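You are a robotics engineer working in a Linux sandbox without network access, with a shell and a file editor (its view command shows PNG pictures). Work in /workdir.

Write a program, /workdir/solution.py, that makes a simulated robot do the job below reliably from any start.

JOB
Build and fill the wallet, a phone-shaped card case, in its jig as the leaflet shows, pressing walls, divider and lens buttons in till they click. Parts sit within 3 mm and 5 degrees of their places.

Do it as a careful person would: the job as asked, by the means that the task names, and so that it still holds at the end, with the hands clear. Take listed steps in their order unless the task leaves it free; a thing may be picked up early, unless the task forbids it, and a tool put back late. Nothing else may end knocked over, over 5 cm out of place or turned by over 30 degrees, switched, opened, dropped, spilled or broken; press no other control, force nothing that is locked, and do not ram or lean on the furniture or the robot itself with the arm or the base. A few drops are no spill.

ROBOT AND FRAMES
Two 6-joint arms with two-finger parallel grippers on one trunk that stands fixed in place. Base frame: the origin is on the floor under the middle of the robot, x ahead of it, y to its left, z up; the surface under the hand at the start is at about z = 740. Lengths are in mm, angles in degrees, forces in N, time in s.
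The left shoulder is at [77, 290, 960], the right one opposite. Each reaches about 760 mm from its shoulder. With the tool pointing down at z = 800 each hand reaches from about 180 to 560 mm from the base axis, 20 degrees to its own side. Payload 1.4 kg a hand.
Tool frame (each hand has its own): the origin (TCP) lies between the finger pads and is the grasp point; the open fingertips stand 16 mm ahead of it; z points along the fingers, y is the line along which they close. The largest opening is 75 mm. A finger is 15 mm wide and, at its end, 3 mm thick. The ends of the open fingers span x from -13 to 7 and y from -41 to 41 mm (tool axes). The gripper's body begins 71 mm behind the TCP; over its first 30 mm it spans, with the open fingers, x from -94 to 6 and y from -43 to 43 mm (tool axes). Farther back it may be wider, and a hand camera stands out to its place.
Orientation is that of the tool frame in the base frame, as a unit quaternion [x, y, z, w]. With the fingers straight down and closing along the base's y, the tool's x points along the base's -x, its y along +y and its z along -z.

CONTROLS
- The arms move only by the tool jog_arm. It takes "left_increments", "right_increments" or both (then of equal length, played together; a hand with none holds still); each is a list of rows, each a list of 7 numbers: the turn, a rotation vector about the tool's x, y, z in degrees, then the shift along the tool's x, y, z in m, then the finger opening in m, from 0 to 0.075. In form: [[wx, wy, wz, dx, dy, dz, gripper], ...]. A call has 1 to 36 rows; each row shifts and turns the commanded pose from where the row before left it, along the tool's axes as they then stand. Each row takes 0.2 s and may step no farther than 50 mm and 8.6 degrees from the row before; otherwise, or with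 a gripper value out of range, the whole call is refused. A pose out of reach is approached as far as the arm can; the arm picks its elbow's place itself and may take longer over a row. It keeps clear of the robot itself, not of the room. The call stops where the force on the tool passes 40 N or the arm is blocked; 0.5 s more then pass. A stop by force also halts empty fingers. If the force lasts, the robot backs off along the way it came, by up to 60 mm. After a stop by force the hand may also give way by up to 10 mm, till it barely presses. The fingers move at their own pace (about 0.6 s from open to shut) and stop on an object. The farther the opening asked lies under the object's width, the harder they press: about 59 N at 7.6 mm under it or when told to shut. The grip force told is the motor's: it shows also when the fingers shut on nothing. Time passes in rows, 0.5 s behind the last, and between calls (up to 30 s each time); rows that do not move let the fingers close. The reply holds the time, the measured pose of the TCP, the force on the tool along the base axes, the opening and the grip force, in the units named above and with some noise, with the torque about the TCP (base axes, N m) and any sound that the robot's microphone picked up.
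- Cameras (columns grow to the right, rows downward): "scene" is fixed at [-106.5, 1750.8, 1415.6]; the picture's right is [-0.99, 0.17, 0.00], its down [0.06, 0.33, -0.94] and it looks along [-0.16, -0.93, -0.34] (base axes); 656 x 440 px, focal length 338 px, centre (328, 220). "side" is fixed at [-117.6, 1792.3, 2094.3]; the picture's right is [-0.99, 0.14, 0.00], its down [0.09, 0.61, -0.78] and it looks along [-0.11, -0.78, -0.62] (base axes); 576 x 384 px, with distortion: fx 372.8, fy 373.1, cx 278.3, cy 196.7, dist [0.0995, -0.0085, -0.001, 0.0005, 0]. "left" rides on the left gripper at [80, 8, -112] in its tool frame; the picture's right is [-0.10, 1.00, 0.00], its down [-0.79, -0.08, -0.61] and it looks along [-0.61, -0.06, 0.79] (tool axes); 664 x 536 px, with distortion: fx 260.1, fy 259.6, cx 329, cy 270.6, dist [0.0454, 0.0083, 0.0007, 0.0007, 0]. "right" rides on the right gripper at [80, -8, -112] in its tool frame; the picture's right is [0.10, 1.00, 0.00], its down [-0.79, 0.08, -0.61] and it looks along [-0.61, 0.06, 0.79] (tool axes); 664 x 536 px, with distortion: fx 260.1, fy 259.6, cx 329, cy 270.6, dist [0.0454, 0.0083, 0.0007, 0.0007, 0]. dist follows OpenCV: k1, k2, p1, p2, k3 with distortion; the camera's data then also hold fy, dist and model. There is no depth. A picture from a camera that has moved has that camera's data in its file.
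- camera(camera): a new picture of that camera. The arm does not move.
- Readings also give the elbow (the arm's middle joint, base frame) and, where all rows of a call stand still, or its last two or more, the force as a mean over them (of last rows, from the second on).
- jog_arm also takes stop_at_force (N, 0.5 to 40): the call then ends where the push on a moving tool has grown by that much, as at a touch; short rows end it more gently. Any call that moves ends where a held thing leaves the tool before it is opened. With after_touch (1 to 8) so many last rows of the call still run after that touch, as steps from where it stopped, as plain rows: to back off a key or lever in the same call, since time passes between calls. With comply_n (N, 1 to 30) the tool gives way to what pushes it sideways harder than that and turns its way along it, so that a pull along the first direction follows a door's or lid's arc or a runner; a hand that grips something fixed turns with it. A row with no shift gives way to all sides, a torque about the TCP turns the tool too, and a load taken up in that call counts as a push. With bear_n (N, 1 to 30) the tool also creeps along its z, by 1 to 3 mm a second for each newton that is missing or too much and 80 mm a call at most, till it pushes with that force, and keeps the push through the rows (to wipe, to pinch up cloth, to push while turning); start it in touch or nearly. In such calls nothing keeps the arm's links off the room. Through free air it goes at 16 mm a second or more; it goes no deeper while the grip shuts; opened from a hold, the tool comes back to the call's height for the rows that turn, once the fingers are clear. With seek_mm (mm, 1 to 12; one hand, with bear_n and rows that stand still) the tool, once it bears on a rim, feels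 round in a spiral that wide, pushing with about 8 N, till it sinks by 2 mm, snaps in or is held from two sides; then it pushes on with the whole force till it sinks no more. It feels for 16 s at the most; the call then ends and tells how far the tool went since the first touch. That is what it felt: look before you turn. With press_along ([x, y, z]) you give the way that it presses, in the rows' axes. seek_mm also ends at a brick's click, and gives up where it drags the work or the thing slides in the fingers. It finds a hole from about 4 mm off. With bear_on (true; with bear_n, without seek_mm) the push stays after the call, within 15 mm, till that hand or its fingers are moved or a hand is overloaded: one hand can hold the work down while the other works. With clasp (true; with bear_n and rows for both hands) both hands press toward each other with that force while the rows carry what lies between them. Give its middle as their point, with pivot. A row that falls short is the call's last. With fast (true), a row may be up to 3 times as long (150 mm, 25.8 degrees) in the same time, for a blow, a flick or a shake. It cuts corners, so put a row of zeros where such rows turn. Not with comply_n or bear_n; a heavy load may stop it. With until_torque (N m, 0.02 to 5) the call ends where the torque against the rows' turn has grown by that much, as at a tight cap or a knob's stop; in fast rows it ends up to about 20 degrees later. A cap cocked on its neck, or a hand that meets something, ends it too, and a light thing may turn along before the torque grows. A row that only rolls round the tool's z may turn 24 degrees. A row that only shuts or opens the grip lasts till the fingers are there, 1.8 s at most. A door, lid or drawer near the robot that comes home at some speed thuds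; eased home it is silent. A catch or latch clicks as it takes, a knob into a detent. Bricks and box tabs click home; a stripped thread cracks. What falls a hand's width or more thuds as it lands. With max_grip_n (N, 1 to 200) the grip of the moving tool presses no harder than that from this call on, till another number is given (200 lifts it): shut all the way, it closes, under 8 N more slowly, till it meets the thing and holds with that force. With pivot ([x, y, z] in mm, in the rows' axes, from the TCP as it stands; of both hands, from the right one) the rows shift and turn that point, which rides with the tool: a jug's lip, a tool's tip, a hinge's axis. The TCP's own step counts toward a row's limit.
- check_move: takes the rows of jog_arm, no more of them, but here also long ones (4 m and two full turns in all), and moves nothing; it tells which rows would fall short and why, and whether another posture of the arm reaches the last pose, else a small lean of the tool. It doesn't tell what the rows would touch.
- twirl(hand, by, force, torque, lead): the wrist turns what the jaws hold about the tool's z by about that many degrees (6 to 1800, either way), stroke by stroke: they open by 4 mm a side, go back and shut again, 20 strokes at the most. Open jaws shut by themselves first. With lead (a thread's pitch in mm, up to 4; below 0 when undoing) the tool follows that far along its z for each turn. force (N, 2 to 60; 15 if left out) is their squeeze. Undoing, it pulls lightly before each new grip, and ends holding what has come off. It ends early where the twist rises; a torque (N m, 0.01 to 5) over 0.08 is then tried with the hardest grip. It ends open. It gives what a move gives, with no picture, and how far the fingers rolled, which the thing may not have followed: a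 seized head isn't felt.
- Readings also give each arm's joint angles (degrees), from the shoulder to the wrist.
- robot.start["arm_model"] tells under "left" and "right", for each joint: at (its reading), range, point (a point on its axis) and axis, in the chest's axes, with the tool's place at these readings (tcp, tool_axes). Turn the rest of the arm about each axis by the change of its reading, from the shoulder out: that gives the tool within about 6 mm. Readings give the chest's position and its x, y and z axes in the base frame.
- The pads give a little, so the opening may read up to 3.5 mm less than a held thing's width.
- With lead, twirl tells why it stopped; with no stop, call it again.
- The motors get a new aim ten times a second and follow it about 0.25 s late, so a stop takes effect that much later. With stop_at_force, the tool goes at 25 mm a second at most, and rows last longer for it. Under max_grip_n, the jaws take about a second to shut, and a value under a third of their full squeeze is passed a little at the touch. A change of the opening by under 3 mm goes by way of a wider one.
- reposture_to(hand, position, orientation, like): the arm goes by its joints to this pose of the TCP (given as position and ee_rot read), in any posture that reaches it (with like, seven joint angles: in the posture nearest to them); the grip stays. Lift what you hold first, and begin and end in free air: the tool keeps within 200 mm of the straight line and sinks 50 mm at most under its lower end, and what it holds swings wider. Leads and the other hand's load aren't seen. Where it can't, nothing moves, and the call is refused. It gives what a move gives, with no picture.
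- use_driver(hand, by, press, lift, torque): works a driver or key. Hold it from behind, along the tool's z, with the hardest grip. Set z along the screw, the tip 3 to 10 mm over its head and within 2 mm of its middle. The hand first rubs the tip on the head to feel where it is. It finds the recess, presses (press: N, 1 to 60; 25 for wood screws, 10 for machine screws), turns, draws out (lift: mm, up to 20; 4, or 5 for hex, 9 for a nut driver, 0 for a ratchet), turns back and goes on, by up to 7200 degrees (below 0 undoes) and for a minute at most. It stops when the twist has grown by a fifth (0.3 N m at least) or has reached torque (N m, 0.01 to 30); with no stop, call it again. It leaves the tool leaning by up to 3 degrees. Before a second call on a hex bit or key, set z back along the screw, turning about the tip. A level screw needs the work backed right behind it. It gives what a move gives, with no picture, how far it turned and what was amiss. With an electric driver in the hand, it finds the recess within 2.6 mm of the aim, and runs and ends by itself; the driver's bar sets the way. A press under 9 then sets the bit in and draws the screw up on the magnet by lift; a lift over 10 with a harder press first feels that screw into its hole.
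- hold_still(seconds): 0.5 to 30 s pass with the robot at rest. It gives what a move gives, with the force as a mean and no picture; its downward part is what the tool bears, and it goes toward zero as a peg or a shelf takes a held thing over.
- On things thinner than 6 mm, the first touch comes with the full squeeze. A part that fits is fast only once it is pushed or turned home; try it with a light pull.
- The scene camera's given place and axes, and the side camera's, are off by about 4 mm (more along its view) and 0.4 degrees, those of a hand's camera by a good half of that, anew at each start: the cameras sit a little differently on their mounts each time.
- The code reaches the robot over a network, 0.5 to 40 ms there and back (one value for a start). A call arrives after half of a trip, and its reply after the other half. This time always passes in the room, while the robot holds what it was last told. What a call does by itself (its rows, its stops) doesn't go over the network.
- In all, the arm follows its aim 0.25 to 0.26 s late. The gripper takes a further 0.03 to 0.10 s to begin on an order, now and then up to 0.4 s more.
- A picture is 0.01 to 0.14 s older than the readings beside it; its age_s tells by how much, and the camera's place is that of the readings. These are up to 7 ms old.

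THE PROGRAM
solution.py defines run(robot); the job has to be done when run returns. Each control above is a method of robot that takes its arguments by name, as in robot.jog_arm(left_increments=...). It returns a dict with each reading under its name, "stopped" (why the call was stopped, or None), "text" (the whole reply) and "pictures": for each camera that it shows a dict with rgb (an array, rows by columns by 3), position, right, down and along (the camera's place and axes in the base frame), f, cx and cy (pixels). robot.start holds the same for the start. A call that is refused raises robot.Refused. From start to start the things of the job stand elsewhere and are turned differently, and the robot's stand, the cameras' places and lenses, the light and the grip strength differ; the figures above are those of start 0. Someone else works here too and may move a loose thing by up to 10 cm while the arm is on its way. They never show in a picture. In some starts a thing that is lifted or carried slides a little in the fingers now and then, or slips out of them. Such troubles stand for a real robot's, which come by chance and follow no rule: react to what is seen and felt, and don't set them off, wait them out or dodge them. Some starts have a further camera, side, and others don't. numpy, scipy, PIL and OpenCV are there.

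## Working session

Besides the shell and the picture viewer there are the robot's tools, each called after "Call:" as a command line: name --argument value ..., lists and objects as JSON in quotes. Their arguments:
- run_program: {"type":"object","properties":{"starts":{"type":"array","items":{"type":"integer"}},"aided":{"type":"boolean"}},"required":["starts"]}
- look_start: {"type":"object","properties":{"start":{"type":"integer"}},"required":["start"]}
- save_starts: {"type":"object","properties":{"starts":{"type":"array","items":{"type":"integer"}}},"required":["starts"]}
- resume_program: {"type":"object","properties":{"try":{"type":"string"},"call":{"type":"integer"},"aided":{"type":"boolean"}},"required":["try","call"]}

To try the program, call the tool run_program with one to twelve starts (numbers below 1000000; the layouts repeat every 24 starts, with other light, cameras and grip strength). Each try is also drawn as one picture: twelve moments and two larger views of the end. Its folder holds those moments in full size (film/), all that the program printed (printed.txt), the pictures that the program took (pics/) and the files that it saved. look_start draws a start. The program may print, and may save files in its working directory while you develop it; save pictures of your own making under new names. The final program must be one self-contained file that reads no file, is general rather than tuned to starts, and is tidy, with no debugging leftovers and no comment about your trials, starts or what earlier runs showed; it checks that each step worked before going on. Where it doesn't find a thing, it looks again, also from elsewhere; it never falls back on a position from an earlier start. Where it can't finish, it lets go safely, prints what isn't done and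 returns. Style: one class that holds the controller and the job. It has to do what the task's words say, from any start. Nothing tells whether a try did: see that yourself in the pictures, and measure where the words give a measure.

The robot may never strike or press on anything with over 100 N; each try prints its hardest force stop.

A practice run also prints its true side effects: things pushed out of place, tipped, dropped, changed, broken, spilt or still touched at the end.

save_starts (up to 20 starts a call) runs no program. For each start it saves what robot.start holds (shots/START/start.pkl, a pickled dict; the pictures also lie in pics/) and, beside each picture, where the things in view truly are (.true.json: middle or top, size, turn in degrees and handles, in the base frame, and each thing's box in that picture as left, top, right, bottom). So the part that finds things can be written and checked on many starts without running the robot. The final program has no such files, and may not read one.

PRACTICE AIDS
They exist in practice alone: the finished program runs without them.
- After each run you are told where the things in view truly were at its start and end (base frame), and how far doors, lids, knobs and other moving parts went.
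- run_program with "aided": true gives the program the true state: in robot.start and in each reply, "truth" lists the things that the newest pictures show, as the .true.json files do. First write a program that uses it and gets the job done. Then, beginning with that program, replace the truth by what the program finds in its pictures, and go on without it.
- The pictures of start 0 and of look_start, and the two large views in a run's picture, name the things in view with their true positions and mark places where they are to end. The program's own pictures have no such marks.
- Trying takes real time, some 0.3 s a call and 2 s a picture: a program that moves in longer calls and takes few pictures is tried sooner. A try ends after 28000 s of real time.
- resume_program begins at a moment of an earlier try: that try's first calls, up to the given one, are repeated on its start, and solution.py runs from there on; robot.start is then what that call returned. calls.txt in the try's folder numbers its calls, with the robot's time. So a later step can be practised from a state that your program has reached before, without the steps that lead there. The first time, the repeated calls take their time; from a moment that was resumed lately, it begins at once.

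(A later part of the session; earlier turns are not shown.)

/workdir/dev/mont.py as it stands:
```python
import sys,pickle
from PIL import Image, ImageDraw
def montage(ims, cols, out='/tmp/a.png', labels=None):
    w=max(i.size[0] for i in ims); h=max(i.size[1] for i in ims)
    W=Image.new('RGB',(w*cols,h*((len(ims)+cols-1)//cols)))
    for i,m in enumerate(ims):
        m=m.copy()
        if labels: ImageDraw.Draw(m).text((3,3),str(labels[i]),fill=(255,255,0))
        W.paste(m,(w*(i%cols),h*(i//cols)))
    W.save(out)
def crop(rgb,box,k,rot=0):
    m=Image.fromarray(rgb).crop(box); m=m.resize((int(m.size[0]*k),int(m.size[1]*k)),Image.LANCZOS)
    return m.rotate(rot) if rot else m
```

```bash
cd /workdir; cat src/e_ctrl.py
```

```text
# ---------------------------------------------------------------- the controller

class WalletBuilder:
    """Two arms, what is known about them and the parts, and the job."""

    def __init__(self, robot):
        self.robot, self.clicks, self.pops, self.reviewed_pops = robot, 0, 0, 0
        self.arms = [Record(name=name, side=side, own=slice(first, first + len(ARM_DOUBT)), q=None,
                            lag=np.zeros(6), opening=75., held=None)
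                     for name, side, first in (('left', 1, 3), ('right', -1, 3 + len(ARM_DOUBT)))]
        self.errors = np.r_[450, 0, -90, np.zeros(2 * len(ARM_DOUBT))]
        self.doubt = np.diag(np.r_[300, 300, 90, ARM_DOUBT, ARM_DOUBT] ** 2)
        self.note(robot.start)
        for arm in self.arms:
            self.forget_aim(arm)
            read = make_view(robot.start['pictures'][arm.name]).read
            arm.mount = arm.given_mount = inv(arm_frames(arm.side, arm.q)[-1]) @ read
        self.board = Record(shape=board_shape(), pose=np.eye(4))
        self.back = Record(name='back', shape=back_shape(), pose=np.eye(4), seat=np.eye(4), done=True)
        self.parts, self.scenery, self.overview = make_parts(self.back), [], []
        self.cover = next(part for part in self.parts if part.kind == 'cover')

    # ------------------------------------------------------------ where the hands are

    def listen(self, reply):
        """Counts the parts that were heard to click in and to pop loose."""
        heard = ' '.join(line for line in reply.get('text', '').splitlines() if line.startswith('heard'))
        self.clicks += heard.count('snap') + heard.count('click')
        self.pops += heard.count('pop')
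        return reply

    def note(self, reply):
        """Takes over a reply's readings."""
        self.reply = self.listen(reply)
        for arm in self.arms:
            self.note_joints(arm, read_joints(arm.side, reply[arm.name + '_joint angles'], reply[arm.name + '_position']))
            arm.gap, arm.squeeze = reply[arm.name + '_finger_gap'], reply[arm.name + '_finger_force']
        self.carry()

    def note_joints(self, arm, q):
        """The farther an arm has moved, the less is left of what was learnt about it on the spot."""
        if arm.q is not None:
            moved = np.maximum(np.abs(q - arm.q) - .1, 0)
            kept, k = np.exp(-(moved + moved.mean()) / 60), np.arange(len(self.errors))[arm.own][PLAY]
            self.errors[k] *= kept
            self.doubt[k] *= kept[:, None]
            self.doubt[:, k] *= kept
            self.doubt[k, k] += ARM_DOUBT[PLAY] ** 2 * (1 - kept ** 2)
        arm.q = q

    def carry(self):
        for arm in self.arms:
            if arm.held:
                arm.held.pose = self.tool(arm) @ arm.hold

    def other(self, arm):
        return self.arms[arm is self.arms[0]]

    def board_pose(self, errors=None):
        x, y, angle = (self.errors if errors is None else errors)[:3]
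        return frame((x, y, 0), rot((0, 0, angle)))

    def tool(self, arm, q=None, errors=None):
        """Where the tool truly is at the joint readings q."""
        q, errors = arm.q if q is None else q, self.errors if errors is None else errors
        own = errors[arm.own]
        return inv(self.board_pose(errors)) @ shift(*own[-3:]) @ arm_frames(arm.side, q + joint_error(own, q, arm.pull))[-1]

    def joints(self, arm, pose):
        """The joint readings at which the tool truly has this pose."""
        own = self.errors[arm.own]
        true = arm_joints(arm.side, shift(*-own[-3:]) @ self.board_pose() @ pose)
        return true - joint_error(own, true - joint_error(own, true, arm.pull), arm.pull)

    def jacobian(self, arm, point):
        return np.kron(np.eye(2), self.board_pose()[:3, :3].T) @ arm_jacobian(arm.side, arm.q, point)

    # ------------------------------------------------------------ looking

    def things(self, but=None):
        return [self.board, self.back] + [part for part in self.parts if part.pose is not None and part is not but]

    def picture(self, arm):
        view = make_view(self.listen(self.robot.camera(camera=arm.name))['pictures'][arm.name])
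        view.pose = self.tool(arm) @ arm.mount
        for hand in self.arms:
            hide_hand(view, inv(self.tool(hand)) @ view.pose, hand.gap, hand is arm)
        return view

    def look(self, arm):
        view = self.picture(arm)
        self.locate(arm, view)
        return view

    def sensitivity(self, arm):
        """How the camera's pose changes with each of the errors."""
        camera, H = self.tool(arm) @ arm.mount, np.zeros((6, len(self.errors)))
        for k in (0, 1, 2, *np.arange(len(self.errors))[arm.own]):
            H[:, k] = offset(self.tool(arm, errors=self.errors + .01 * np.eye(len(self.errors))[k]) @ arm.mount, camera) / .01
        return H

    def marks(self):
        return [self.board, self.back] + [part for part in self.parts if part.landmark]

    def locate(self, arm, view, start=None):
        """Finds from the board's edges where the camera was, and learns from that how the joints err."""
        guess, H = self.tool(arm) @ arm.mount, self.sensitivity(arm)
        upset = np.zeros(len(self.errors))
        upset[:3], upset[np.arange(len(self.errors))[arm.own][PLAY]] = (4, 4, 1), .5
        best, wide = None, self.doubt + np.diag(upset ** 2)
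        for doubt, marks, enough in ((self.doubt, self.marks(), .6), (wide, self.marks(), .4), (wide, [self.board], 0)):
            spread = H @ doubt @ H.T + np.diag([.2 ** 2] * 3 + [.05 ** 2] * 3)
            found = search_camera(view, guess if start is None else start, guess, spread, marks, self.things())
            if best is None or found.trust > best[0].trust + .1:
                best = found, doubt, spread
            if best[0].trust > enough:
                break
        found, doubt, spread = best
        view.pose, view.trust = guess, found.trust
        if found.trust > .4:
            gain = doubt @ H.T @ np.linalg.inv(spread)
            self.doubt = doubt - gain @ (spread - np.linalg.inv(found.weight)) @ gain.T
            for _ in range(3):
                self.errors = self.errors + gain @ offset(found.pose, self.tool(arm) @ arm.mount)
            view.pose = found.pose
            self.carry()

    def search_table(self, arm, view):
        """Locates a view by searching the whole table for the board."""
        guess, spread, best = view.pose, np.diag((12., 12, 12, 3, 3, 2)) ** 2, Record(trust=0.)
        for moved in search_board(view, self.things()):
            start = inv(moved) @ guess
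            best = max(best, search_camera(view, start, start, spread, self.marks(), self.things()), key=lambda v: v.trust)
            if best.trust > .6:
                break
        if best.trust > .5:
            H, d = self.sensitivity(arm), offset(best.pose, guess)
            if d @ np.linalg.solve(H @ self.doubt @ H.T + np.eye(6), d) > 30 or self.doubt[0, 0] > 1e4:
                board = self.board_pose() @ guess @ inv(best.pose)
                self.errors[:3] = *board[:2, 3], heading(board)
                self.doubt[:3], self.doubt[:, :3] = 0, 0
                self.doubt[:3, :3] = np.diag((25., 25, 4)) ** 2
            self.locate(arm, view, best.pose)
        return view.trust > .5

    def find_board(self, arm):
        """Looks for the board from high above, from one place after another."""
        arm.opening = arm.opening if arm.held else 10.
        self.rest(self.other(arm))
        for x, y, angle in ((400, 90, 0), (350, 200, -25), (420, 0, 0), (300, 120, 0), (400, 300, 20)):
            self.travel(arm, inv(self.board_pose()) @ shift(x, y * arm.side, 985) @ turn(z=angle * arm.side) @ DOWN)
            if self.search_table(arm, self.picture(arm)):
                return True
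        return False

    def calibrate(self, arm):
        """Finds the fingertips in the hand's camera, against the white back."""
        self.rest(self.other(arm))
        best = 0.
        for x, y, angle in ((-12, -10, 90), (-40, -10, 90), (15, -10, 90), (-20, 0, 90 - 40 * arm.side)):
            arm.opening = 60.
            self.travel(arm, shift(x, y, 805) @ turn(z=angle) @ turn(y=-15) @ DOWN)
            shots = [(self.look(arm), arm.gap)]
            self.set_opening(arm, 10)
            shots.append((self.picture(arm), arm.gap))
            mount, share = fit_mount(arm.given_mount, shots)
            if share > best:
                arm.mount, best = mount, share
            self.locate(arm, shots[1][0])
            if best > .6:
                break
        return best

    def inspect(self, point, distance, arms=None, sights=((0, 0, 1),), unlike=()):
        """Looks at a point from about this far and from one of the directions sights, but unlike the views given."""
        options = []
        for arm, angle, tilt, aside in itertools.product(arms or self.arms, range(-30, 211, 30), range(-15, 61, 15), (-.5, 0, .5)):
            spot = apply(arm.mount, distance * unit(np.array((aside, -.42, 1))))
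            pose = shift(*point) @ turn(z=angle) @ turn(y=-tilt) @ DOWN @ shift(*-spot)
            sight = unit((pose @ arm.mount)[:3, 3] - point)
            cost = 12 * (1 - (np.array(sights) @ sight).max()) + abs(aside) + np.abs(self.joints(arm, pose) - arm.q).max() / 100
            cost += sum(6 * max(0, 1 - norm(sight - unit(view.pose[:3, 3] - point)) / .6) for view in unlike)
            options.append((cost + self.strain(arm, pose), arm, pose))
        for cost, arm, pose in sorted(options, key=lambda option: option[0]):
            points, other = apply(pose, self.body(arm, 10)), self.other(arm)
            if cost == np.inf or points[:, 2].min() < 782 or self.room(points, self.scenery) < 15:
                continue
            if in_trunk(apply(self.board_pose(), np.linspace((pose @ arm.mount)[:3, 3], point - (0, 30, 0), 20))):
                continue
            if other.held and min(self.arms_apart(arm, q) for q in self.route(arm, pose)[::-2]) < 30:
                continue
            if not other.held:
                self.rest(other)
            arm.opening = 10.
            self.travel(arm, pose)
            return self.look(arm)
        return self.inspect(point, distance * 1.2, arms, sights, unlike) if distance < 450 else None

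    def refit(self, part, views, belief, reaches=REACHES, load=()):
        """Fits a part to the views about its known pose."""
        return fit_shape(part.shape, part.pose, views, self.things(part), reaches, belief, load)

    def follow(self, host, views):
        """Refits a part that bears others. It has some play, and takes them along."""
        load = [part for part in self.parts if part.done and (part.host is host or host is self.back)]
        fit = self.refit(host, views, stiffness(host.pose, (.6, .6, .02), (1e-3, 1e-3, .3)), (2.5, 1.8, 1.3, 1.2),
                         [part for part in load if part.landmark])
        if fit.share > .4:
            moved = fit.pose @ inv(host.pose)
            for thing in [host] + load:
                thing.pose = moved @ thing.pose

    # ------------------------------------------------------------ moving

    def jog(self, arm, aims, **options):
        """Sends the arm's aim through these joint angles, a row or more for each. False where it was stopped. The robot
        rounds each row, so they are rounded here, and the next row makes up for it."""
        rows = []
        for aim in aims:
            arm.aim = np.clip(aim, *JOINT_RANGE.T)
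            pose = arm_frames(arm.side, arm.aim)[-1]
            way = offset(pose, arm.sent)
            for left in range(int(max(norm(way[:3]) / 45, norm(way[3:]) / 8)) + 1, 0, -1):
                step = inv(arm.sent) @ pose
                spin, move = (rotvec(step) / left).round(2), (step[:3, 3] / left).round(1)
                arm.sent = arm.sent @ frame(move, rot(spin))
                rows.append([*spin, *move / 1000, arm.opening / 1000])
        for first in range(0, len(rows), 36):
            self.note(self.robot.jog_arm(**{arm.name + '_increments': np.array(rows[first:first + 36]).tolist()}, **options))
            if self.reply['stopped'] or 'short by' in self.reply['text']:
                self.forget_aim(arm)
                return False
        return True

    def forget_aim(self, arm):
        arm.aim, arm.sent, arm.pull, arm.aim_known = arm.q, arm_frames(arm.side, arm.q)[-1], np.zeros(6), False

    def drive(self, arm, path):
        """Moves through joint readings in free air, leading each joint by the friction that holds it back."""
        q, aims = arm.q, [arm.aim]
        for goal in path:
            moves = np.abs(goal - q) > .1
            q, arm.pull = np.where(moves, goal, q), np.where(moves, np.sign(goal - q), arm.pull)
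            aims.append(np.where(moves, q + arm.pull * FRICTION + arm.lag, aims[-1]))
        return self.jog(arm, aims[1:] + aims[-1:])

    def line(self, arm, start, end, step):
        """Joint readings along a straight line, step mm apart."""
        d = offset(end, start)
        n = int(max(norm(d[:3]), 5 * norm(d[3:])) / step) + 1
        return [self.joints(arm, nudge(start, d * (i + 1) / n)) for i in range(n)]

    def glide(self, arm, pose, step=8.):
        return self.drive(arm, self.line(arm, self.tool(arm), pose, step))

    def route(self, arm, pose):
        """Joint readings for the way to a pose: up, over everything, and down."""
        start, goal, points = self.tool(arm), self.joints(arm, pose), self.body(arm)
        n = int(max(np.abs(goal - arm.q).max() / 7.5, norm(pose[:3, 3] - start[:3, 3]) / 40)) + 1
        over = [self.tool(arm, arm.q + (goal - arm.q) * i / n) for i in range(n + 1)]
        over = [shift(z=max(0, SAFE_Z - apply(T, points)[:, 2].min())) @ T for T in over]
        path = [self.joints(arm, T) for T in over]
        for i, T in enumerate(over[1:-1], 1):
            while meets_trunk(arm.side, path[i]) and T[2, 3] < 900:
                T = shift(z=15) @ T
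                path[i] = self.joints(arm, T)
        return self.line(arm, start, over[0], 15) + path + path[-1:] + self.line(arm, over[-1], pose, 15)

    def travel(self, arm, pose):
        if not arm.aim_known:
            self.fix_aim(arm)
        return self.drive(arm, self.route(arm, pose))

    def fix_aim(self, arm):
        """Steps are told from the last aim, which a stop leaves unknown; a move to a given pose sets it again."""
        low = apply(self.tool(arm), self.body(arm))[:, 2].min()
        if low < SAFE_Z:
            self.glide(arm, shift(z=SAFE_Z - low) @ self.tool(arm))
        self.forget_aim(arm)
        try:
            self.note(self.robot.reposture_to(hand=arm.name, position=arm.sent[:3, 3].tolist(),
                                              orientation=Rotation.from_matrix(arm.sent[:3, :3]).as_quat().tolist(),
                                              like=list(self.reply[arm.name + '_joint angles'])))
        except self.robot.Refused:
            return
        arm.aim_known = True

    def rest(self, arm):
        pose = inv(self.board_pose()) @ shift(250, 340 * arm.side, 960) @ DOWN
        if not near(self.tool(arm), pose, 40, 20):
            self.travel(arm, pose)

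    def rock(self, arm, goal, point):
        """Goes to joint readings nearby. The joints stick and slip, so they are rocked to rest, in the way that moves
        this point of the tool least. The shoulder would sway it too far: it stays stuck, or else all are just driven."""
        if abs(goal[1] - arm.q[1]) > .01:
            moved = self.drive(arm, [arm.q + share * (goal - arm.q) for share in (.4, .7, .9, 1)])
        else:
            signs = np.array(list(itertools.product((-1, 1), repeat=6))) * (1, 0, 1, 1, 1, 1)
            sway = signs * (.3 * FRICTION + .25) @ self.jacobian(arm, point).T * (1, 1, 2, 1, 1, 1)
            swing, arm.pull = signs[norm(sway).argmin()] * (FRICTION + .25), np.zeros(6)
            moved = self.jog(arm, [goal + arm.lag + size * swing for size in (.7, .65, -.6, -.55, 0)])
        if moved:
            arm.lag = np.clip(arm.lag + .15 * np.clip(goal - arm.q, -.6, .6), -.6, .6)

    def converge(self, arm, miss, goal, point, tries, host=None):
        """Rocks toward goal() till a picture confirms that miss() is under 1; it asks a little less with each try.
        The pictures also show whether the host of the goal has moved."""
        for attempt in range(1, tries + 1):
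            self.rock(arm, goal(), point)
            if miss() < 1 + attempt / tries / 2 and not arm.pull.any() or attempt == tries:
                view = self.look(arm)
                if host:
                    self.follow(host, [view])
                if miss() < 1 + attempt / tries / 2:
                    return True
        return miss() < 2

    def settle(self, arm, pose, within, hold=TIP, tries=24, host=None):
        """Brings the tool to a pose, a frame on it within so many mm along its level axes and degrees about them.
        The other joints make up for a shoulder that is stuck a little off."""
        base, others = host or self.board, [0, 2, 3, 4, 5]
        relative, level = inv(base.pose) @ pose, turn(z=np.degrees(np.arctan2(*(pose @ hold)[:2, 1])))

        def miss():
            return np.abs(offset(level @ self.tool(arm) @ hold, level @ base.pose @ relative @ hold) / within).max()

        def goal():
            q, J = self.joints(arm, base.pose @ relative), self.jacobian(arm, hold[:3, 3]) * np.c_[[1, 1, 1, .3, .3, 1]]
            if abs(arm.q[1] - q[1]) > .6:
                return self.joints(arm, shift(z=1.5) @ base.pose @ relative)
            q[others] -= np.linalg.lstsq(J[:, others], J[:, 1] * (arm.q[1] - q[1]), rcond=None)[0]
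            return np.r_[q[0], arm.q[1], q[2:]]

        return self.converge(arm, miss, goal, hold[:3, 3], tries, host)

    def set_opening(self, arm, opening, **options):
        arm.opening = float(np.clip(opening, 0, 75))
        return self.jog(arm, [arm.aim], **options)

    def push(self, arm, newtons, point):
        """What to add to the aim for a point of the tool to press straight down with this force."""
        return -np.degrees(self.jacobian(arm, point)[2]) * newtons / 1000 / SPRING

    # ------------------------------------------------------------ keeping clear

    def body(self, arm, gap=None):
        """Points on the hand and on what it holds, in the tool's frame."""
        points = hand_points(arm.gap if gap is None else gap)
        return points if arm.held is None else np.vstack([points, apply(arm.hold, arm.held.shape.points[::6])])

    def room(self, points, things):
        """How far these points stay from the table and from these things."""
        return min([points[:, 2].min() - TABLE_Z, 15.]
                   + [clearance(thing.shape, apply(inv(thing.pose), points)).min() for thing in things])

    def arms_apart(self, arm, q):
        """How far an arm at the joint readings q stays from the other one."""
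        other, to_board = self.other(arm), inv(self.board_pose())
        hands = apply(self.tool(arm, q), hand_points(10)), apply(self.tool(other), self.body(other))
        links = apply(to_board, arm_spine(arm.side, q)), apply(to_board, arm_spine(other.side, other.q))
        return min(apart(*hands), apart(hands[0], links[1]) - 45, apart(links[0], hands[1]) - 45, apart(*links) - 90)

    def strain(self, arm, pose):
        """How unwelcome a tool pose is to the arm; infinite where it can't get there or 25 mm above."""
        low = self.joints(arm, pose)
        if joint_room(low) < 2.5:
            return np.inf
        room = min(joint_room(low), joint_room(self.joints(arm, shift(z=25) @ pose)))
        return np.inf if room < 2.5 or meets_trunk(arm.side, low) else 30 / room
```

```bash
cd /workdir; cat src/f_find.py src/f_plan.py; cat dev/h.py dev/full.py
```

```text
    # ------------------------------------------------------------ finding the parts

    def identify(self, part, pose, views):
        """The best fit of a part about a pose, over the ways that it may be rolled there."""
        centre, others = (part.shape.lo + part.shape.hi) / 2, self.things(part)
        rolls = {'strip': (0, -30, 30, -90, 90, 180), 'lens': (0, -30, 30)}.get(part.kind, (0,))
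        seeds = [pose @ shift(*centre) @ turn(x=roll) @ shift(*-centre) for roll in rolls]
        seeds += [resting(part.shape, seed, others, {'strip': (0, .4), 'lens': (0, 0)}.get(part.kind, (.6, .4))) for seed in seeds]
        seeds += [part.pose] if part.pose is not None else []
        fits = [fit_shape(part.shape, seed, views, others, (6, 4, 3, 2, 1.5, 1.2, 1.2),
                          stiffness(seed, (4, 4, 3), (8, 8 if part.kind == 'lens' else 5, 5))) for seed in seeds]
        best = max(fits, key=lambda fit: fit.share * fit.count ** .25)
        rested = resting(part.shape, best.pose, others, (0, .1) if part.kind == 'strip' else (.1, .1))
        fit = fit_shape(part.shape, rested, views, others, (2, 1.5, 1.2), stiffness(np.eye(4), (2, 2, .05), (.2, .2, 3)))
        return fit if fit.share > best.share - .1 else best

    def find(self, part, views, x=(-440, 440), y=(TABLE_EDGE, 230), tries=4):
        """The best fit of a part to what the views show in a region; its merit tells how sure that is."""
        views = [view for view in views if view and view.trust > .4]
        if not views:
            return Record(merit=0.)
        comparisons = [compare(view, self.things(part), self.scenery) for view in views]
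        attitudes = {'lens': ((0, 1), (55, .9), (100, .6)), 'end': ((0, 1), (180, .8))}.get(part.kind, ((0, 1),))
        places = sorted([(score * likely, pose) for roll, likely in attitudes for score, pose in
                         search_shape(part.shape, turn(x=roll), comparisons, x, y, (747, 754, 761))], key=lambda place: -place[0])
        centre, best, tried = (part.shape.lo + part.shape.hi) / 2, Record(merit=0.), []
        taken = [middle(other) for other in self.things(part)[2:] if other.kind == part.kind == 'lens'] + part.not_at
        for score, pose in places:
            spot = apply(pose, centre)
            if len(tried) == tries or score < best.merit:
                break
            if any(norm((spot - other)[:2]) < 11 for other in taken) or any(near(pose, other, 8, 30) for other in tried):
                continue
            tried.append(pose)
            showing = [view for view in views if shows(view, project(view, spot))]
            fit = self.identify(part, pose, sorted(showing, key=lambda view: norm(view.pose[:3, 3] - spot))[:3])
            fit.score, fit.merit = score, score * min(1, fit.share / .7) ** 2
            best = max(best, fit, key=lambda f: f.merit)
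        return best

    def survey(self):
        """Views of the whole table from above."""
        if not self.overview:
            self.overview = [self.inspect(np.array((x * side, y, 750.)), 280)
                             for side in (-1, 1) for x, y in ((90, -105), (280, -105), (280, 75), (90, 75))]
        return self.overview

    def take_stock(self):
        """Finds the leaflet and the parts that lie about, the large ones first."""
        views = [view for view in self.survey() if view and view.trust > .4]
        pose = search_leaflet([compare(view, self.things(), []) for view in views])
        self.scenery = [] if pose is None else [Record(shape=leaflet_shape(), pose=pose)]
        for part in sorted(self.parts, key=lambda part: (part.kind != 'end', -part.shape.hi[0])):
            if part.pose is None:
                fit = self.find(part, views)
                part.pose = fit.pose if fit.merit > .1 else None

    def lose(self, part):
        """Forgets where a part is."""
        part.last_place = part.last_place if part.pose is None else middle(part)
        part.pose, self.overview = None, []
        part.on_stand = part.landmark = part.examined = part.done = False

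    def search(self, part):
        """Looks for a part round the place where it was last known, then all over the table."""
        fit, place, part.last_place = Record(merit=0.), part.last_place, None
        if place is not None:
            views = [self.inspect(np.r_[place[:2] + (x, 0), 750], 260) for x in (-60, 60)]
            fit = self.find(part, views, place[0] + (-170, 170), np.maximum(place[1] + (-170, 170), TABLE_EDGE))
        if fit.merit < .45:
            fit = max(fit, self.find(part, self.survey()), key=lambda f: f.merit)
        part.pose = fit.pose if fit.merit > .05 else None

    def close_ups(self, place, distance=180):
        views = [self.inspect(place, distance)]
        return [view for view in views + [self.inspect(place, distance, unlike=[v for v in views if v])] if view and view.trust > .4]

    def examine(self, part):
        """Makes sure of a loose part's pose from two sides, close up."""
        for attempt in range(6):
            if part.on_stand or part.examined:
                return True
            if part.pose is None:
                self.search(part)
            if part.pose is None:
                self.overview, part.not_at = [], []
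                self.find_board(self.arms[attempt % 2])
                continue
            place, reach = middle(part), np.array((-1, 1)) * (norm(part.shape.hi - part.shape.lo) / 2 + 30)
            fit = self.find(part, self.close_ups(place), place[0] + reach, place[1] + reach)
            if fit.merit > (.14 if part.kind == 'lens' else .3):
                part.pose, part.examined, part.not_at = fit.pose, True, []
            else:
                if not part.not_at:
                    self.lose(part)
                part.pose, part.not_at = None, part.not_at + [place]
        return part.examined

    def confirm(self, part, view):
        """Checks in a new view that a part is where it was, and refines that."""
        free = ((2, 2, .1), (.2, .2, 3)) if part.on_stand else ((2, 2, .2), (.7, .7, 2))
        fit = self.refit(part, [view], stiffness(frame(R=part.pose[:3, :3] if part.on_stand else np.eye(3)), *free))
        if fit.share < .28:
            self.lose(part)
            return False
        part.pose = fit.pose
        return True

    # ------------------------------------------------------------ choosing how to take a part

    def loose(self, but):
        return [part for part in self.things(but)[2:] if not (part.on_stand or part.done)]

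    def crowding(self, part, pose, width, spares, swept=None):
        """What it costs that the hand comes down to this pose, the best opening for it, and the loose parts that are
        in the way of the hand or of the points swept."""
        loose, best = self.loose(part), (np.inf, width + spares[-1], [])
        fixed = [thing for thing in self.things(part) + self.scenery if not any(thing is other for other in loose)]
        for spare in spares:
            points = apply(pose, hand_points(min(width + spare, 75)))
            fingers, body = points[:-len(BODY_POINTS)], points[-len(BODY_POINTS):]
            fingers = np.vstack([fingers, fingers + (0, 0, 3), fingers + (0, 0, 8)])
            room = min(self.room(fingers, fixed), self.room(body, fixed) - 8)
            if room > -1.2:
                fingers = fingers if swept is None else np.vstack([fingers, swept])
                blockers = [other for other in loose
                            if clearance(other.shape, apply(inv(other.pose), np.vstack([fingers, body])), 3).min() < 2.5]
                cost = 4 * max(0, 1 - room / 2) ** 2 + 12 * len(blockers) + (spares[0] - spare) / 4
                best = min(best, (cost, min(width + spare, 75), blockers), key=lambda choice: choice[0])
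        return best

    def swept(self, part, pose):
        """Points in the space that a part needs to rise from a pose."""
        points = apply(pose, part.shape.points)
        inner = (points + points.mean(0)) / 2
        return np.vstack([p + (0, 0, z) for p in (points, inner, (points + inner) / 2) for z in (3, 7, 12)])

    def takings(self, part, arm, grasp):
        """The poses in which the arm could take the part with this grasp, cheapest first."""
        found = []
        for spin, (twist, cost, wider) in itertools.product(spins(part), twists(part)):
            pose = part.pose @ spin @ grasp.grip @ twist @ grasp.hand
            cost += awkward(pose)
            if cost < 6 + min([f[0] for f in found], default=20):
                found.append((cost + self.strain(arm, pose), pose, grasp.width + wider))
        return sorted([f for f in found if f[0] < np.inf], key=lambda f: f[0])[:4]

    def puttings(self, part, arm, grasp, goals):
        """The goals at which the arm could put the part with this grasp, cheapest first."""
        found = []
        for goal in (goal @ spin for goal in goals for spin in spins(part)):
            cost = awkward(goal @ inv(grasp.hold))
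            if cost < np.inf:
                found.append((cost + self.strain(arm, goal @ inv(grasp.hold)), goal))
        return sorted([f for f in found if f[0] < np.inf], key=lambda f: f[0])[:4]

    def best_taking(self, part, grasp, takings):
        best = Record(cost=np.inf)
        for cost, pose, width in takings:
            if cost < best.cost:
                more, opening, blockers = self.crowding(part, pose, width, (13, 10, 7), self.swept(part, part.pose))
                if cost + more < best.cost:
                    best = Record(cost=cost + more, pose=pose, opening=opening, spare=opening - width, blockers=blockers)
        return best

    def best_putting(self, part, grasp, puttings):
        best, handling = Record(cost=np.inf), HANDLING[part.kind]
        for cost, goal in puttings:
            if cost < best.cost:
                drop = handling.lead + .2 - grasp.grip[2, 3] if handling.flat else 0
                more, opening, blockers = self.crowding(part, shift(z=drop) @ goal @ inv(grasp.hold), grasp.width,
                                                        (6,) if handling.flat else (9, 5, 3.5), self.swept(part, goal))
                if cost + more < best.cost:
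                    best = Record(cost=cost + more, goal=goal, opening=opening, blockers=blockers)
        return best

    def plan(self, part, goals):
        """The best way for one arm to take a part and put it at one of the goals."""
        options = []
        for arm, grasp in itertools.product(self.arms, grasps(part)):
            puttings = self.puttings(part, arm, grasp, goals)
            takings = puttings and self.takings(part, arm, grasp)
            if takings:
                options.append((grasp.cost + takings[0][0] + puttings[0][0], arm, grasp, takings, puttings))
        best = Record(cost=np.inf)
        for least, arm, grasp, takings, puttings in sorted(options, key=lambda option: option[0])[:80]:
            if least < best.cost:
                take, put = self.best_taking(part, grasp, takings), self.best_putting(part, grasp, puttings)
                if grasp.cost + take.cost + put.cost < best.cost:
                    best = Record(cost=grasp.cost + take.cost + put.cost, arm=arm, grasp=grasp, take=take, put=put, second=None)
        return best

    def meeting(self, arm, first, second):
        """The cost and the pose of the part at which an arm can best pass it from its grasp to the other arm's."""
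        hands = [inv(grasp.hold) for grasp in (first, second)]
        giver, taker = (apply(hand, hand_points(grasp.width + 14)) for hand, grasp in zip(hands, (first, second)))
        n = len(BODY_POINTS)
        if apart(giver, taker) < 9 or min(apart(giver[-n:], taker), apart(giver, taker[-n:])) < 24:
            return np.inf, None
        up, across = -unit(hands[0][:3, 2] + hands[1][:3, 2]), unit(hands[1][:3, 2] - hands[0][:3, 2]) * arm.side
        level = frame(R=np.array([np.cross(across, up), across, up])) @ shift(*-(hands[0] @ TIP)[:3, 3])
        options = []
        for x, angle, tilt in itertools.product((350, 420), (-40, -20, 0, 20, 40), (-20, 0, 20)):
            pose = inv(self.board_pose()) @ shift(x, 0, 830) @ turn(y=-tilt) @ turn(z=angle) @ level
            options.append((self.strain(arm, pose @ hands[0]) + self.strain(self.other(arm), pose @ hands[1])
                            + (angle / 40) ** 2 + (tilt / 20) ** 2, pose))
        return min(options, key=lambda option: option[0])

    def plan_hand_over(self, part, goals):
        """The best way for one arm to take a part and for the other to take it over and put it at one of the goals."""
        best = Record(cost=np.inf)
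        for arm in self.arms if part.kind == 'strip' else ():
            lists = []
            for hand, choose, poses in ((arm, self.best_taking, self.takings), (self.other(arm), self.best_putting, self.puttings)):
                found = [(g, poses(part, hand, g, *[goals] * (hand is not arm))) for g in grasps(part)]
                found = sorted([(g, p) for g, p in found if p], key=lambda f: f[0].cost + f[1][0][0])[:30]
                lists.append([(g, choose(part, g, p)) for g, p in found])
            pairs = [(first.cost + take.cost + second.cost + put.cost + 6, first, take, second, put)
                     for (first, take), (second, put) in itertools.product(*lists)]
            for cost, first, take, second, put in sorted(pairs, key=lambda pair: pair[0]):
                if cost + 1 >= best.cost:
                    break
                for spin in spins(part):
                    turned = Record(**{**vars(second), 'grip': spin @ second.grip, 'hold': second.hold @ inv(spin)})
                    more, pose = self.meeting(arm, first, turned)
                    if cost + more < best.cost:
                        best = Record(cost=cost + more, arm=arm, grasp=first, take=take, second=turned, meeting=pose,
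                                      put=Record(**{**vars(put), 'goal': put.goal @ inv(spin)}))
        return best

    def plan_to_seat(self, part):
        way = self.plan(part, [seat_of(part)])
        return way if way.cost < 25 else min(way, self.plan_hand_over(part, [seat_of(part)]), key=lambda w: w.cost)

    def spots(self, part):
        """Free, level places near both arms where a part could be set down, some for each way that it may be turned."""
        pitch, grid = 3., level_grid((-330, 330), (-240, 130), 3., BOARD_Z)
        ground = heights(grid.reshape(-1, 3), self.things(part) + self.scenery).reshape(grid.shape[:2]).astype(np.float32)
        base = apply(self.board_pose(), grid)
        level = (cv2.morphologyEx(ground, cv2.MORPH_GRADIENT, np.ones((3, 3))) < .5) & (ground < BOARD_Z + .5)
        level &= (base[..., 0] > 215) & ((np.abs(grid[..., 0]) > 100) | (np.abs(grid[..., 1]) > 55))
        free = cv2.distanceTransform(np.pad(level, 1).astype(np.uint8), cv2.DIST_L2, 3)[1:-1, 1:-1] * pitch
        order = np.argsort(norm(base[..., :2] - (370, 0)).ravel() - 4 * np.minimum(free, 25).ravel())
        order = order[free.ravel()[order] > 8][::3]
        attitudes = [np.eye(4), turn(x=90)] if part.kind in ('strip', 'lens') and lean(part.pose) > 50 else [np.eye(4)]
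        found = []
        for attitude, angle in itertools.product(attitudes, range(0, 360, 30)):
            pose, taken = turn(z=angle) @ attitude @ shift(*-(part.shape.lo + part.shape.hi) / 2), []
            outline = apply(pose, part.shape.points[::3])[:, :2]
            for place in grid.reshape(-1, 3)[order]:
                i, j = np.clip(((outline + place[:2] - grid[0, 0, :2]) / pitch).round().astype(int), 0, (219, 123)).T
                if free[j, i].min() > 8 and all(norm(place - other) > 90 for other in taken):
                    taken.append(place)
                    found.append(resting(part.shape, shift(*place) @ pose, [self.board], (.5 * (part.kind == 'end'), 0)))
                if len(taken) == 2:
                    break
        return found

    def plan_parking(self, part):
        """The best way to set a part down elsewhere so that it can go on to its seat from there."""
        spots, here, best = self.spots(part), (part.pose, part.on_stand), Record(cost=np.inf)
        for _ in range(10):
            way = self.plan(part, spots)
            if way.cost >= best.cost:
                break
            spots = [spot for spot in spots if not any(near(spot @ spin, way.put.goal, 60, 10) for spin in spins(part))]
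            part.pose, part.on_stand = way.put.goal, False
            onward = self.plan_to_seat(part).cost
            part.pose, part.on_stand = here
            way.cost += min(onward, 60)
            best = min(best, way, key=lambda w: w.cost)
            if onward < 25:
                break
        return best


# ================================================================ dev harness
import pickle, time, os, sys, traceback
np.set_printoptions(suppress=True, linewidth=200, precision=2)
LOG = []; FITS = 'fits'; CAP = 260
def log(*a):
    LOG.append(' '.join(str(x) for x in a))
    with open('live.txt', 'a') as f: f.write(LOG[-1] + '\n')
class Proxy:
    def __init__(s, robot):
        s.r = robot; s.start = robot.start; s.Refused = robot.Refused; s.calls = []; s.limit = 9999; s.truth = robot.start.get('truth')
    def __getattr__(s, name):
        def call(**kw):
            if len(s.calls) > s.limit: raise RuntimeError('CAP')
            t = time.time(); r = getattr(s.r, name)(**kw)
            if r.get('truth'): s.truth = r['truth']
            s.calls.append((name, kw, {k: ({c: {a: b for a, b in p.items() if a != 'rgb'} for c, p in v.items()} if k == 'pictures' else v) for k, v in r.items()}, time.time() - t))
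            return r
        return call
def odd(text):
    return [l for l in text.split('\n') if l and not l.startswith(('left_', 'right_', 'clock', 'chest', 'right joints', 'left joints', 'truth'))]
class Dev(WalletBuilder):
    def n(s): return len(s.robot.calls) + getattr(s, 'before', 0)
    def jog(s, arm, aims, **o):
        ok = super().jog(arm, aims, **o)
        log(s.n(), 'jog', arm.name[0], len(aims), o or '', 'tip', (s.tool(arm) @ TIP)[:3, 3], 'F', np.array(s.reply[arm.name + '_force']), 'gap', arm.gap, s.reply[arm.name + '_finger_force'], s.reply['stopped'] or '', *odd(s.reply['text']))
        return ok
    def locate(s, arm, view, *a):
        g = s.tool(arm); super().locate(arm, view, *a)
        log(s.n(), 'look', arm.name[0], 'trust %.2f' % view.trust, 'innov', offset(s.tool(arm) @ TIP, g @ TIP))
    def converge(s, arm, miss, *a):
        n = s.n(); ok = super().converge(arm, miss, *a)
        log('   converge', ok, s.n() - n, '%.2f' % miss())
        return ok
    def refit(s, part, views, *a, **k):
        f = super().refit(part, views, *a, **k)
        log('   refit', part.name, len(views), 'share %.2f n %d' % (f.share, f.count), 'moved', offset(f.pose, part.pose))
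        for v in views: s.draw(v, [f], part.name, part)
        return f
    def find(s, part, views, *a, **k):
        f = super().find(part, views, *a, **k)
        if not f.merit: log('>> find', s.n(), part.name, 'NONE'); return f
        c = apply(f.pose, (part.shape.lo + part.shape.hi) / 2)
        log('>> find', s.n(), part.name, len(views), '%.2f/%.2f' % (f.score, f.share), 'lean %.0f' % lean(f.pose), c.round(), s.near_truth(part, f.pose) or '')
        for v in sorted([v for v in views if v], key=lambda v: norm(v.pose[:3, 3] - c))[:2]: s.draw(v, [f], part.name, part)
        return f
    def lose(s, part): log('>> LOSE', s.n(), part.name); super().lose(part)
    def sight(s, part):
        m = super().sight(part); t = s.near_truth(part, part.seat); log('>> sight', s.n(), m, t or '')
        if part.kind in ('sim', 'pin'):
            vs = [{k: x for k, x in vars(v).items() if k != 'image'} for v in s.last_views]
            pickle.dump((vs, [p is part for p in s.parts].index(True), [p.pose for p in s.parts], s.back.pose, [p.done for p in s.parts], t, m), open('case_%d.pkl' % s.n(), 'wb'))
        s.last_views = None
        return m
    def follow(s, host, views):
        p = host.pose; super().follow(host, views); log('>> follow', s.n(), host.name, misplaced_(host.pose, host.seat))
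    def tuck(s, part, *a): log('>> TUCK', s.n(), a[1]); super().tuck(part, *a)
    def rub(s, part, *a): log('>> RUB', s.n(), part.name, *a); super().rub(part, *a)
    def park(s, part): log('>> PARK', s.n(), part.name); super().park(part)
    def lay_aside(s, arm): log('>> ASIDE', s.n()); super().lay_aside(arm)
    def hand_over(s, way): log('>> HANDOVER', s.n()); r = super().hand_over(way); log('>> handed', s.n(), r and r.name); return r
    def calibrate(s, arm): r = super().calibrate(arm); log('>> calib', s.n(), r, offset(arm.mount, arm.given_mount)); return r
    def near_truth(s, part, pose):
        c = apply(s.board_pose() @ pose, (part.shape.lo + part.shape.hi) / 2)
        ts = [t for t in s.robot.truth or [] if TRUE_NAME(part) in t['name']]
        t = min(ts, key=lambda t: norm(t['centre'] - c), default=None)
        return t and (t['centre'], t['yaw'], t['tilt'])
    def take(s, part, way):
        log('>> TAKE', s.n(), part.name, way.arm.name, 'cost %.1f' % way.cost, 'open %.0f %.0f' % (way.take.opening, way.put.opening), 'grip', way.grasp.grip[:3, 3], 'tilt %.0f' % lean(way.grasp.hand @ DOWN), 'H' if way.second else '')
        ok = super().take(part, way); log('>> took', s.n(), ok, 'gap', way.arm.gap, offset(way.arm.hold @ way.grasp.grip, way.grasp.hold @ way.grasp.grip) if ok else '')
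        return ok
    def measure(s, arm, *a):
        h, part = arm.hold, arm.held; ok = super().measure(arm, *a); log('>> measure', s.n(), ok, *a, 'changed', offset(arm.hold @ arm.grasp.grip, h @ arm.grasp.grip))
        return ok
    def close_ups(s, *a):
        s.last_views = None; v = super().close_ups(*a); s.last_views = v; return v
    def land(s, arm, hold, goal, *a):
        n = s.n(); r = super().land(arm, hold, goal, *a); s.landed = goal if arm.held else None; log('>> land', n, s.n(), 'Fz', s.reply[arm.name + '_force'][2], 'clicks', s.clicks, s.pops, offset(inv(goal) @ s.tool(arm) @ hold, np.eye(4))[:3])
        return r
    def review(s): log('>> REVIEW', s.n()); s.robot.limit = len(s.robot.calls) + CAP; super().review(); s.last_views = None
    def press_home(s, part, *a): log('>> PRESS', s.n(), part.name); super().press_home(part, *a)
    def hover_over(s, arm, goal):
        n = s.n(); ok = super().hover_over(arm, goal); log('>> hover', n, s.n(), ok, misplaced(arm.held, goal)); return ok
    def look(s, arm):
        v = super().look(arm)
        if getattr(s, 'landed', None) is not None and arm.held: log('>>    at', misplaced(arm.held, s.landed))
        s.landed = None
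        return v
    def install(s, part):
        s.last_views = None; s.robot.limit = len(s.robot.calls) + CAP; s.keep('k%d' % [p is part for p in s.parts].index(True)); ok = super().install(part)
        log('>> DONE' if ok else '>> FAILED', s.n(), part.name, s.near_truth(part, part.seat) or '', 'clock', s.reply['clock']); return ok
    def draw(s, view, fits, name, part=None):
        k = 3; c = project(view, apply(fits[0].pose, (fits[0].shape.lo + fits[0].shape.hi) / 2))
        pts = project(view, apply(fits[0].pose, fits[0].shape.points)); w = int(np.clip(np.abs(pts - c).max() + 15, 45, 200)); k = 170 / w
        M = np.array([[k, 0, -(c[0] - w) * k], [0, k, -(c[1] - .8 * w) * k]])
        im = cv2.warpAffine(((view.rgb / 255.) ** .8 * 255).astype(np.uint8), M, (340, 272), flags=cv2.INTER_CUBIC)
        for f in fits:
            e = visible_edges(view, f, [t for t in s.things() if t is not part])
            for p in project(view, apply(f.pose, e.points)) @ M[:, :2].T + M[:, 2]:
                cv2.circle(im, (int(p[0] * 8), int(p[1] * 8)), 5, (255, 0, 0), -1, cv2.LINE_AA, 3)
        cv2.putText(im, '%d %s %.2f' % (s.n(), name, fits[0].share), (3, 14), 0, .45, (255, 255, 0))
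        os.makedirs(FITS, exist_ok=True); cv2.imwrite('%s/%04d_%d.jpg' % (FITS, s.n(), len(LOG)), im[..., ::-1], [1, 93])
    def keep(s, name):
        r = s.robot; s.robot = None
        pickle.dump((s.__dict__, len(r.calls) + getattr(s, 'before', 0)), open(name + '.pkl', 'wb')); s.robot = r
        log('KEEP', name, len(r.calls) + getattr(s, 'before', 0))
    def load(s, path):
        r = s.robot; d, n = pickle.load(open(path, 'rb')); s.__dict__.update(d); s.robot = r; s.before = n
    def true(s, name):
        out = []
        for t in s.robot.truth:
            if name in t['name']: out.append(t)
        return out
def run(robot):
    p = Proxy(robot); t0 = time.time()
    try:
        experiment(p)
    except Exception:
        log(traceback.format_exc()); print(traceback.format_exc()[-300:])
    open('log.txt', 'w').write('\n'.join(LOG) + '\n')
    pickle.dump(({k: ({c: {a: b for a, b in q.items() if a != 'rgb'} for c, q in v.items()} if k == 'pictures' else v) for k, v in p.start.items()}, p.calls), open('calls.pkl', 'wb'))
    print('calls', len(p.calls), 'real %.0f s' % (time.time() - t0), 'in calls %.0f s' % sum(c[3] for c in p.calls))
def resumed(robot, path):
    w = Dev.__new__(Dev); w.robot = robot; w.load('/workdir/runs/' + path + '.pkl'); w.note(robot.start); return w
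def misplaced_(a, b): return offset(inv(b) @ a, np.eye(4))[[0, 1, 5]]
def TRUE_NAME(part): return {'strip': 'divider' if 'div' in part.name else 'long wall', 'lens': 'lens', 'cover': 'cover', 'insert': 'insert', 'pin': 'eject'}.get(part.kind, ' '.join(part.name.split()[:2]).replace(' card', ' travel'))
def experiment(robot):
    if not RESUME: return Dev(robot).work()
    w = resumed(robot, RESUME)
    for part in w.parts[FIRST:LAST]:
        if not w.install(part): log('>> FAILED', part.name); break
```

```bash
cd /workdir; cat dev/res.sh; grep -n "measure\|refit eject" runs/036_start2/live.txt | grep -A1 "refit eject" | head -60 | cut -c1-170
```

```text
#!/bin/bash
# usage: dev/res.sh RUN [from] : compact story of a run
for d in /workdir/runs/$1*; do echo "== $(basename $d)"; grep -E "took.*False|>> +at |sight|DONE|FAIL|RUB|TUCK|LOSE|PARK|ASIDE|HANDOVER|handed|^[A-Za-z]*Error|pop|snap|PRESS|REVIEW" $d/live.txt | python3 -c "
import sys,re
out=[]
for l in sys.stdin:
    l=re.sub(r'\s+',' ',l).strip().replace('>> ','').replace('[ ','[').replace(' ]',']').replace('.0,',',').replace('.0]',']')
    if 'heard' in l: l=l.split()[0]+' '+l[l.index('heard')+7:].upper()
    elif l.startswith('at'): l='at['+' '.join('%.1f'%float(x) for x in re.findall(r'-?\d+\.?\d*',l)[:3])+']'
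    elif l.startswith('sight') and 'None' not in l:
        v=re.findall(r'-?\d+\.?\d*',l); l='sight%s[%.1f %.1f %.1f|%.0f %.0f %.0f]t%s'%(v[0],*map(float,v[1:7]),v[-1] if len(v)>7 else '')
    elif l.startswith(('DONE','FAILED')): l=re.sub(r' \(.*| clock.*','',l)+'\n'
    out.append(l)
print(' '.join(out).replace('\n ','\n').strip()[:${2:-3000}])
"; done
527:   refit eject pin 1 share 0.88 n 40 moved [ 1.25 -0.18  0.    0.    0.01  0.64]
538:   refit eject pin 1 share 0.52 n 15 moved [ 0.18  0.13 -0.03 -0.01  0.01  0.15]
539:>> measure 362 True changed [ 0.18 -0.12  0.   -0.03 -0.01 -0.14]
545:   refit eject pin 1 share 0.28 n 8 moved [ 0.41  0.36 -0.06 -0.04 -0.    0.24]
546:   refit eject pin 2 share 0.25 n 7 moved [-0.05  0.   -0.36  0.02 -1.35  0.01]
548:>> measure 367 True True False changed [ 5.25  0.1   9.89 -0.63 -2.56  0.15]
721:   refit eject pin 1 share 0.67 n 26 moved [-0.81  0.13 -0.01 -0.02 -0.02  0.51]
777:   refit eject pin 1 share 0.00 n 0 moved [ 0.86  0.02  0.   -0.    0.    0.02]
```

```bash
cd /workdir; for r in runs/03[0-6]_start*; do echo $r; grep -h "refit eject\|refit far lens\|refit near lens" $r/live.txt | awk '{printf "%s:%s/%s ", substr($2,1,1), $6, $8}' | cut -c1-400; echo; done
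```

```text
runs/030_start1
e:0.85/38 e:0.50/12 e:0.39/9 e:0.40/12 

runs/030_start5
e:0.92/41 e:0.68/16 e:0.41/10 e:0.44/11 f:0.87/40 f:0.73/26 f:0.77/27 f:0.74/39 n:0.86/40 n:0.77/27 n:0.77/25 n:0.59/29 

runs/031_start0

runs/031_start11

runs/032_start0

runs/032_start11

runs/033_start0

runs/033_start11

runs/034_start0
e:0.78/35 e:0.32/11 e:0.47/17 e:0.56/34 

runs/034_start11
e:0.77/34 e:0.27/10 e:0.55/20 e:0.50/20 

runs/035_start4
e:0.91/39 e:0.23/5 e:0.25/6 e:0.33/20 f:0.74/40 f:0.34/18 f:0.50/7 f:0.35/10 f:0.46/7 f:0.40/10 f:0.55/8 f:0.47/10 

runs/035_start8
e:0.87/38 e:0.41/14 e:0.58/10 e:0.45/18 

runs/036_start11
e:0.84/37 e:0.33/10 e:0.32/9 e:0.37/11 

runs/036_start2
n:0.79/37 n:0.64/25 n:0.74/24 e:0.88/40 e:0.52/15 e:0.28/8 e:0.25/7 e:0.67/26 e:0.00/0 
grep: runs/032_start0/live.txt: No such file or directory
grep: runs/032_start11/live.txt: No such file or directory
grep: runs/033_start0/live.txt: No such file or directory
grep: runs/033_start11/live.txt: No such file or directory
```

```bash
cd /workdir; cat dev/fits.py; python3 dev/fits.py 036_start2 355-368; sed -n 527,552p runs/036_start2/live.txt | cut -c1-170
```

```text
import sys,glob,os
exec(open('/workdir/dev/mont.py').read())
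d=sys.argv[1] if sys.argv[1].startswith('/') else glob.glob(f'/workdir/runs/{sys.argv[1]}*')[0]+'/fits'
fs=sorted(glob.glob(d+'/*.jpg'),key=lambda f:[int(x) for x in os.path.basename(f)[:-4].split('_')])
if len(sys.argv)>2:
    keep=set()
    for t in sys.argv[2].split(','):
        a=[int(x) for x in t.split('-')]; keep|=set(range(a[0],a[-1]+1))
    fs=[f for f in fs if int(os.path.basename(f)[:4]) in keep]
montage([Image.open(f) for f in fs[:16]],min(4,len(fs))); print(len(fs))
4
   refit eject pin 1 share 0.88 n 40 moved [ 1.25 -0.18  0.    0.    0.01  0.64]
354 jog r 4  tip [ 49.77 -89.04 764.1 ] F [0.2 0.5 1.2] gap 23.0 0.1 
355 look r trust 0.67 innov [-0.28 -0.1  -0.07  0.04 -0.06  0.06]
356 jog r 5  tip [ 51.68 -85.91 761.21] F [ 1.1 -0.3 -0.3] gap 23.0 0.1 
357 jog r 5  tip [ 51.91 -86.76 760.29] F [-1.8 -1.8  1. ] gap 23.0 0.0 
358 look r trust 0.65 innov [-0.16  0.49 -0.03  0.07 -0.03 -0.17]
   converge True 3 0.74
359 jog r 1 {'max_grip_n': 6} tip [ 52.24 -86.6  760.11] F [-0.2 -0.2  0. ] gap 8.9 25.6 
360 jog r 1 {'max_grip_n': 18} tip [ 52.24 -86.6  760.11] F [-0.4 -0.8 -0.8] gap 8.9 25.3 
361 jog r 6  tip [ 52.32 -87.34 781.62] F [ 0.7  0.4 -1.3] gap 8.9 26.3 
362 look r trust 0.66 innov [-0.04 -0.08 -0.52  0.06 -0.03  0.02]
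   refit eject pin 1 share 0.52 n 15 moved [ 0.18  0.13 -0.03 -0.01  0.01  0.15]
>> measure 362 True changed [ 0.18 -0.12  0.   -0.03 -0.01 -0.14]
>> took 362 True gap 8.9 [ 0.42 -0.12  0.06 -0.03  0.26 -0.14]
363 jog r 11  tip [ 45.68 -19.66 779.28] F [-0.2  0.   0.4] gap 8.9 26.1 
364 jog l 19  tip [  98.95 -164.39  834.44] F [-0.3  2.4  0. ] gap 10.3 0.1 
365 look l trust 0.73 innov [ 0.83  1.37 -1.92  0.26  0.11 -0.11]
366 look r trust 0.70 innov [ 0.23 -0.45  1.46  0.05 -0.06  0.11]
   refit eject pin 1 share 0.28 n 8 moved [ 0.41  0.36 -0.06 -0.04 -0.    0.24]
   refit eject pin 2 share 0.25 n 7 moved [-0.05  0.   -0.36  0.02 -1.35  0.01]
367 jog l 19  tip [-437.63 -285.73  951.14] F [1.4 0.2 0.3] gap 10.3 0.1 
>> measure 367 True True False changed [ 5.25  0.1   9.89 -0.63 -2.56  0.15]
368 look r trust 0.68 innov [-0.02  0.02 -0.05  0.02 -0.02  0.03]
   refit insert 1 share 0.79 n 297 moved [-0.1  -0.05 -0.   -0.   -0.    0.22]
>> follow 368 insert [ 0.62 -0.45  0.26]
369 jog r 5  tip [ 43.84 -20.23 773.76] F [0.6 0.  1.2] gap 8.9 25.4 
```

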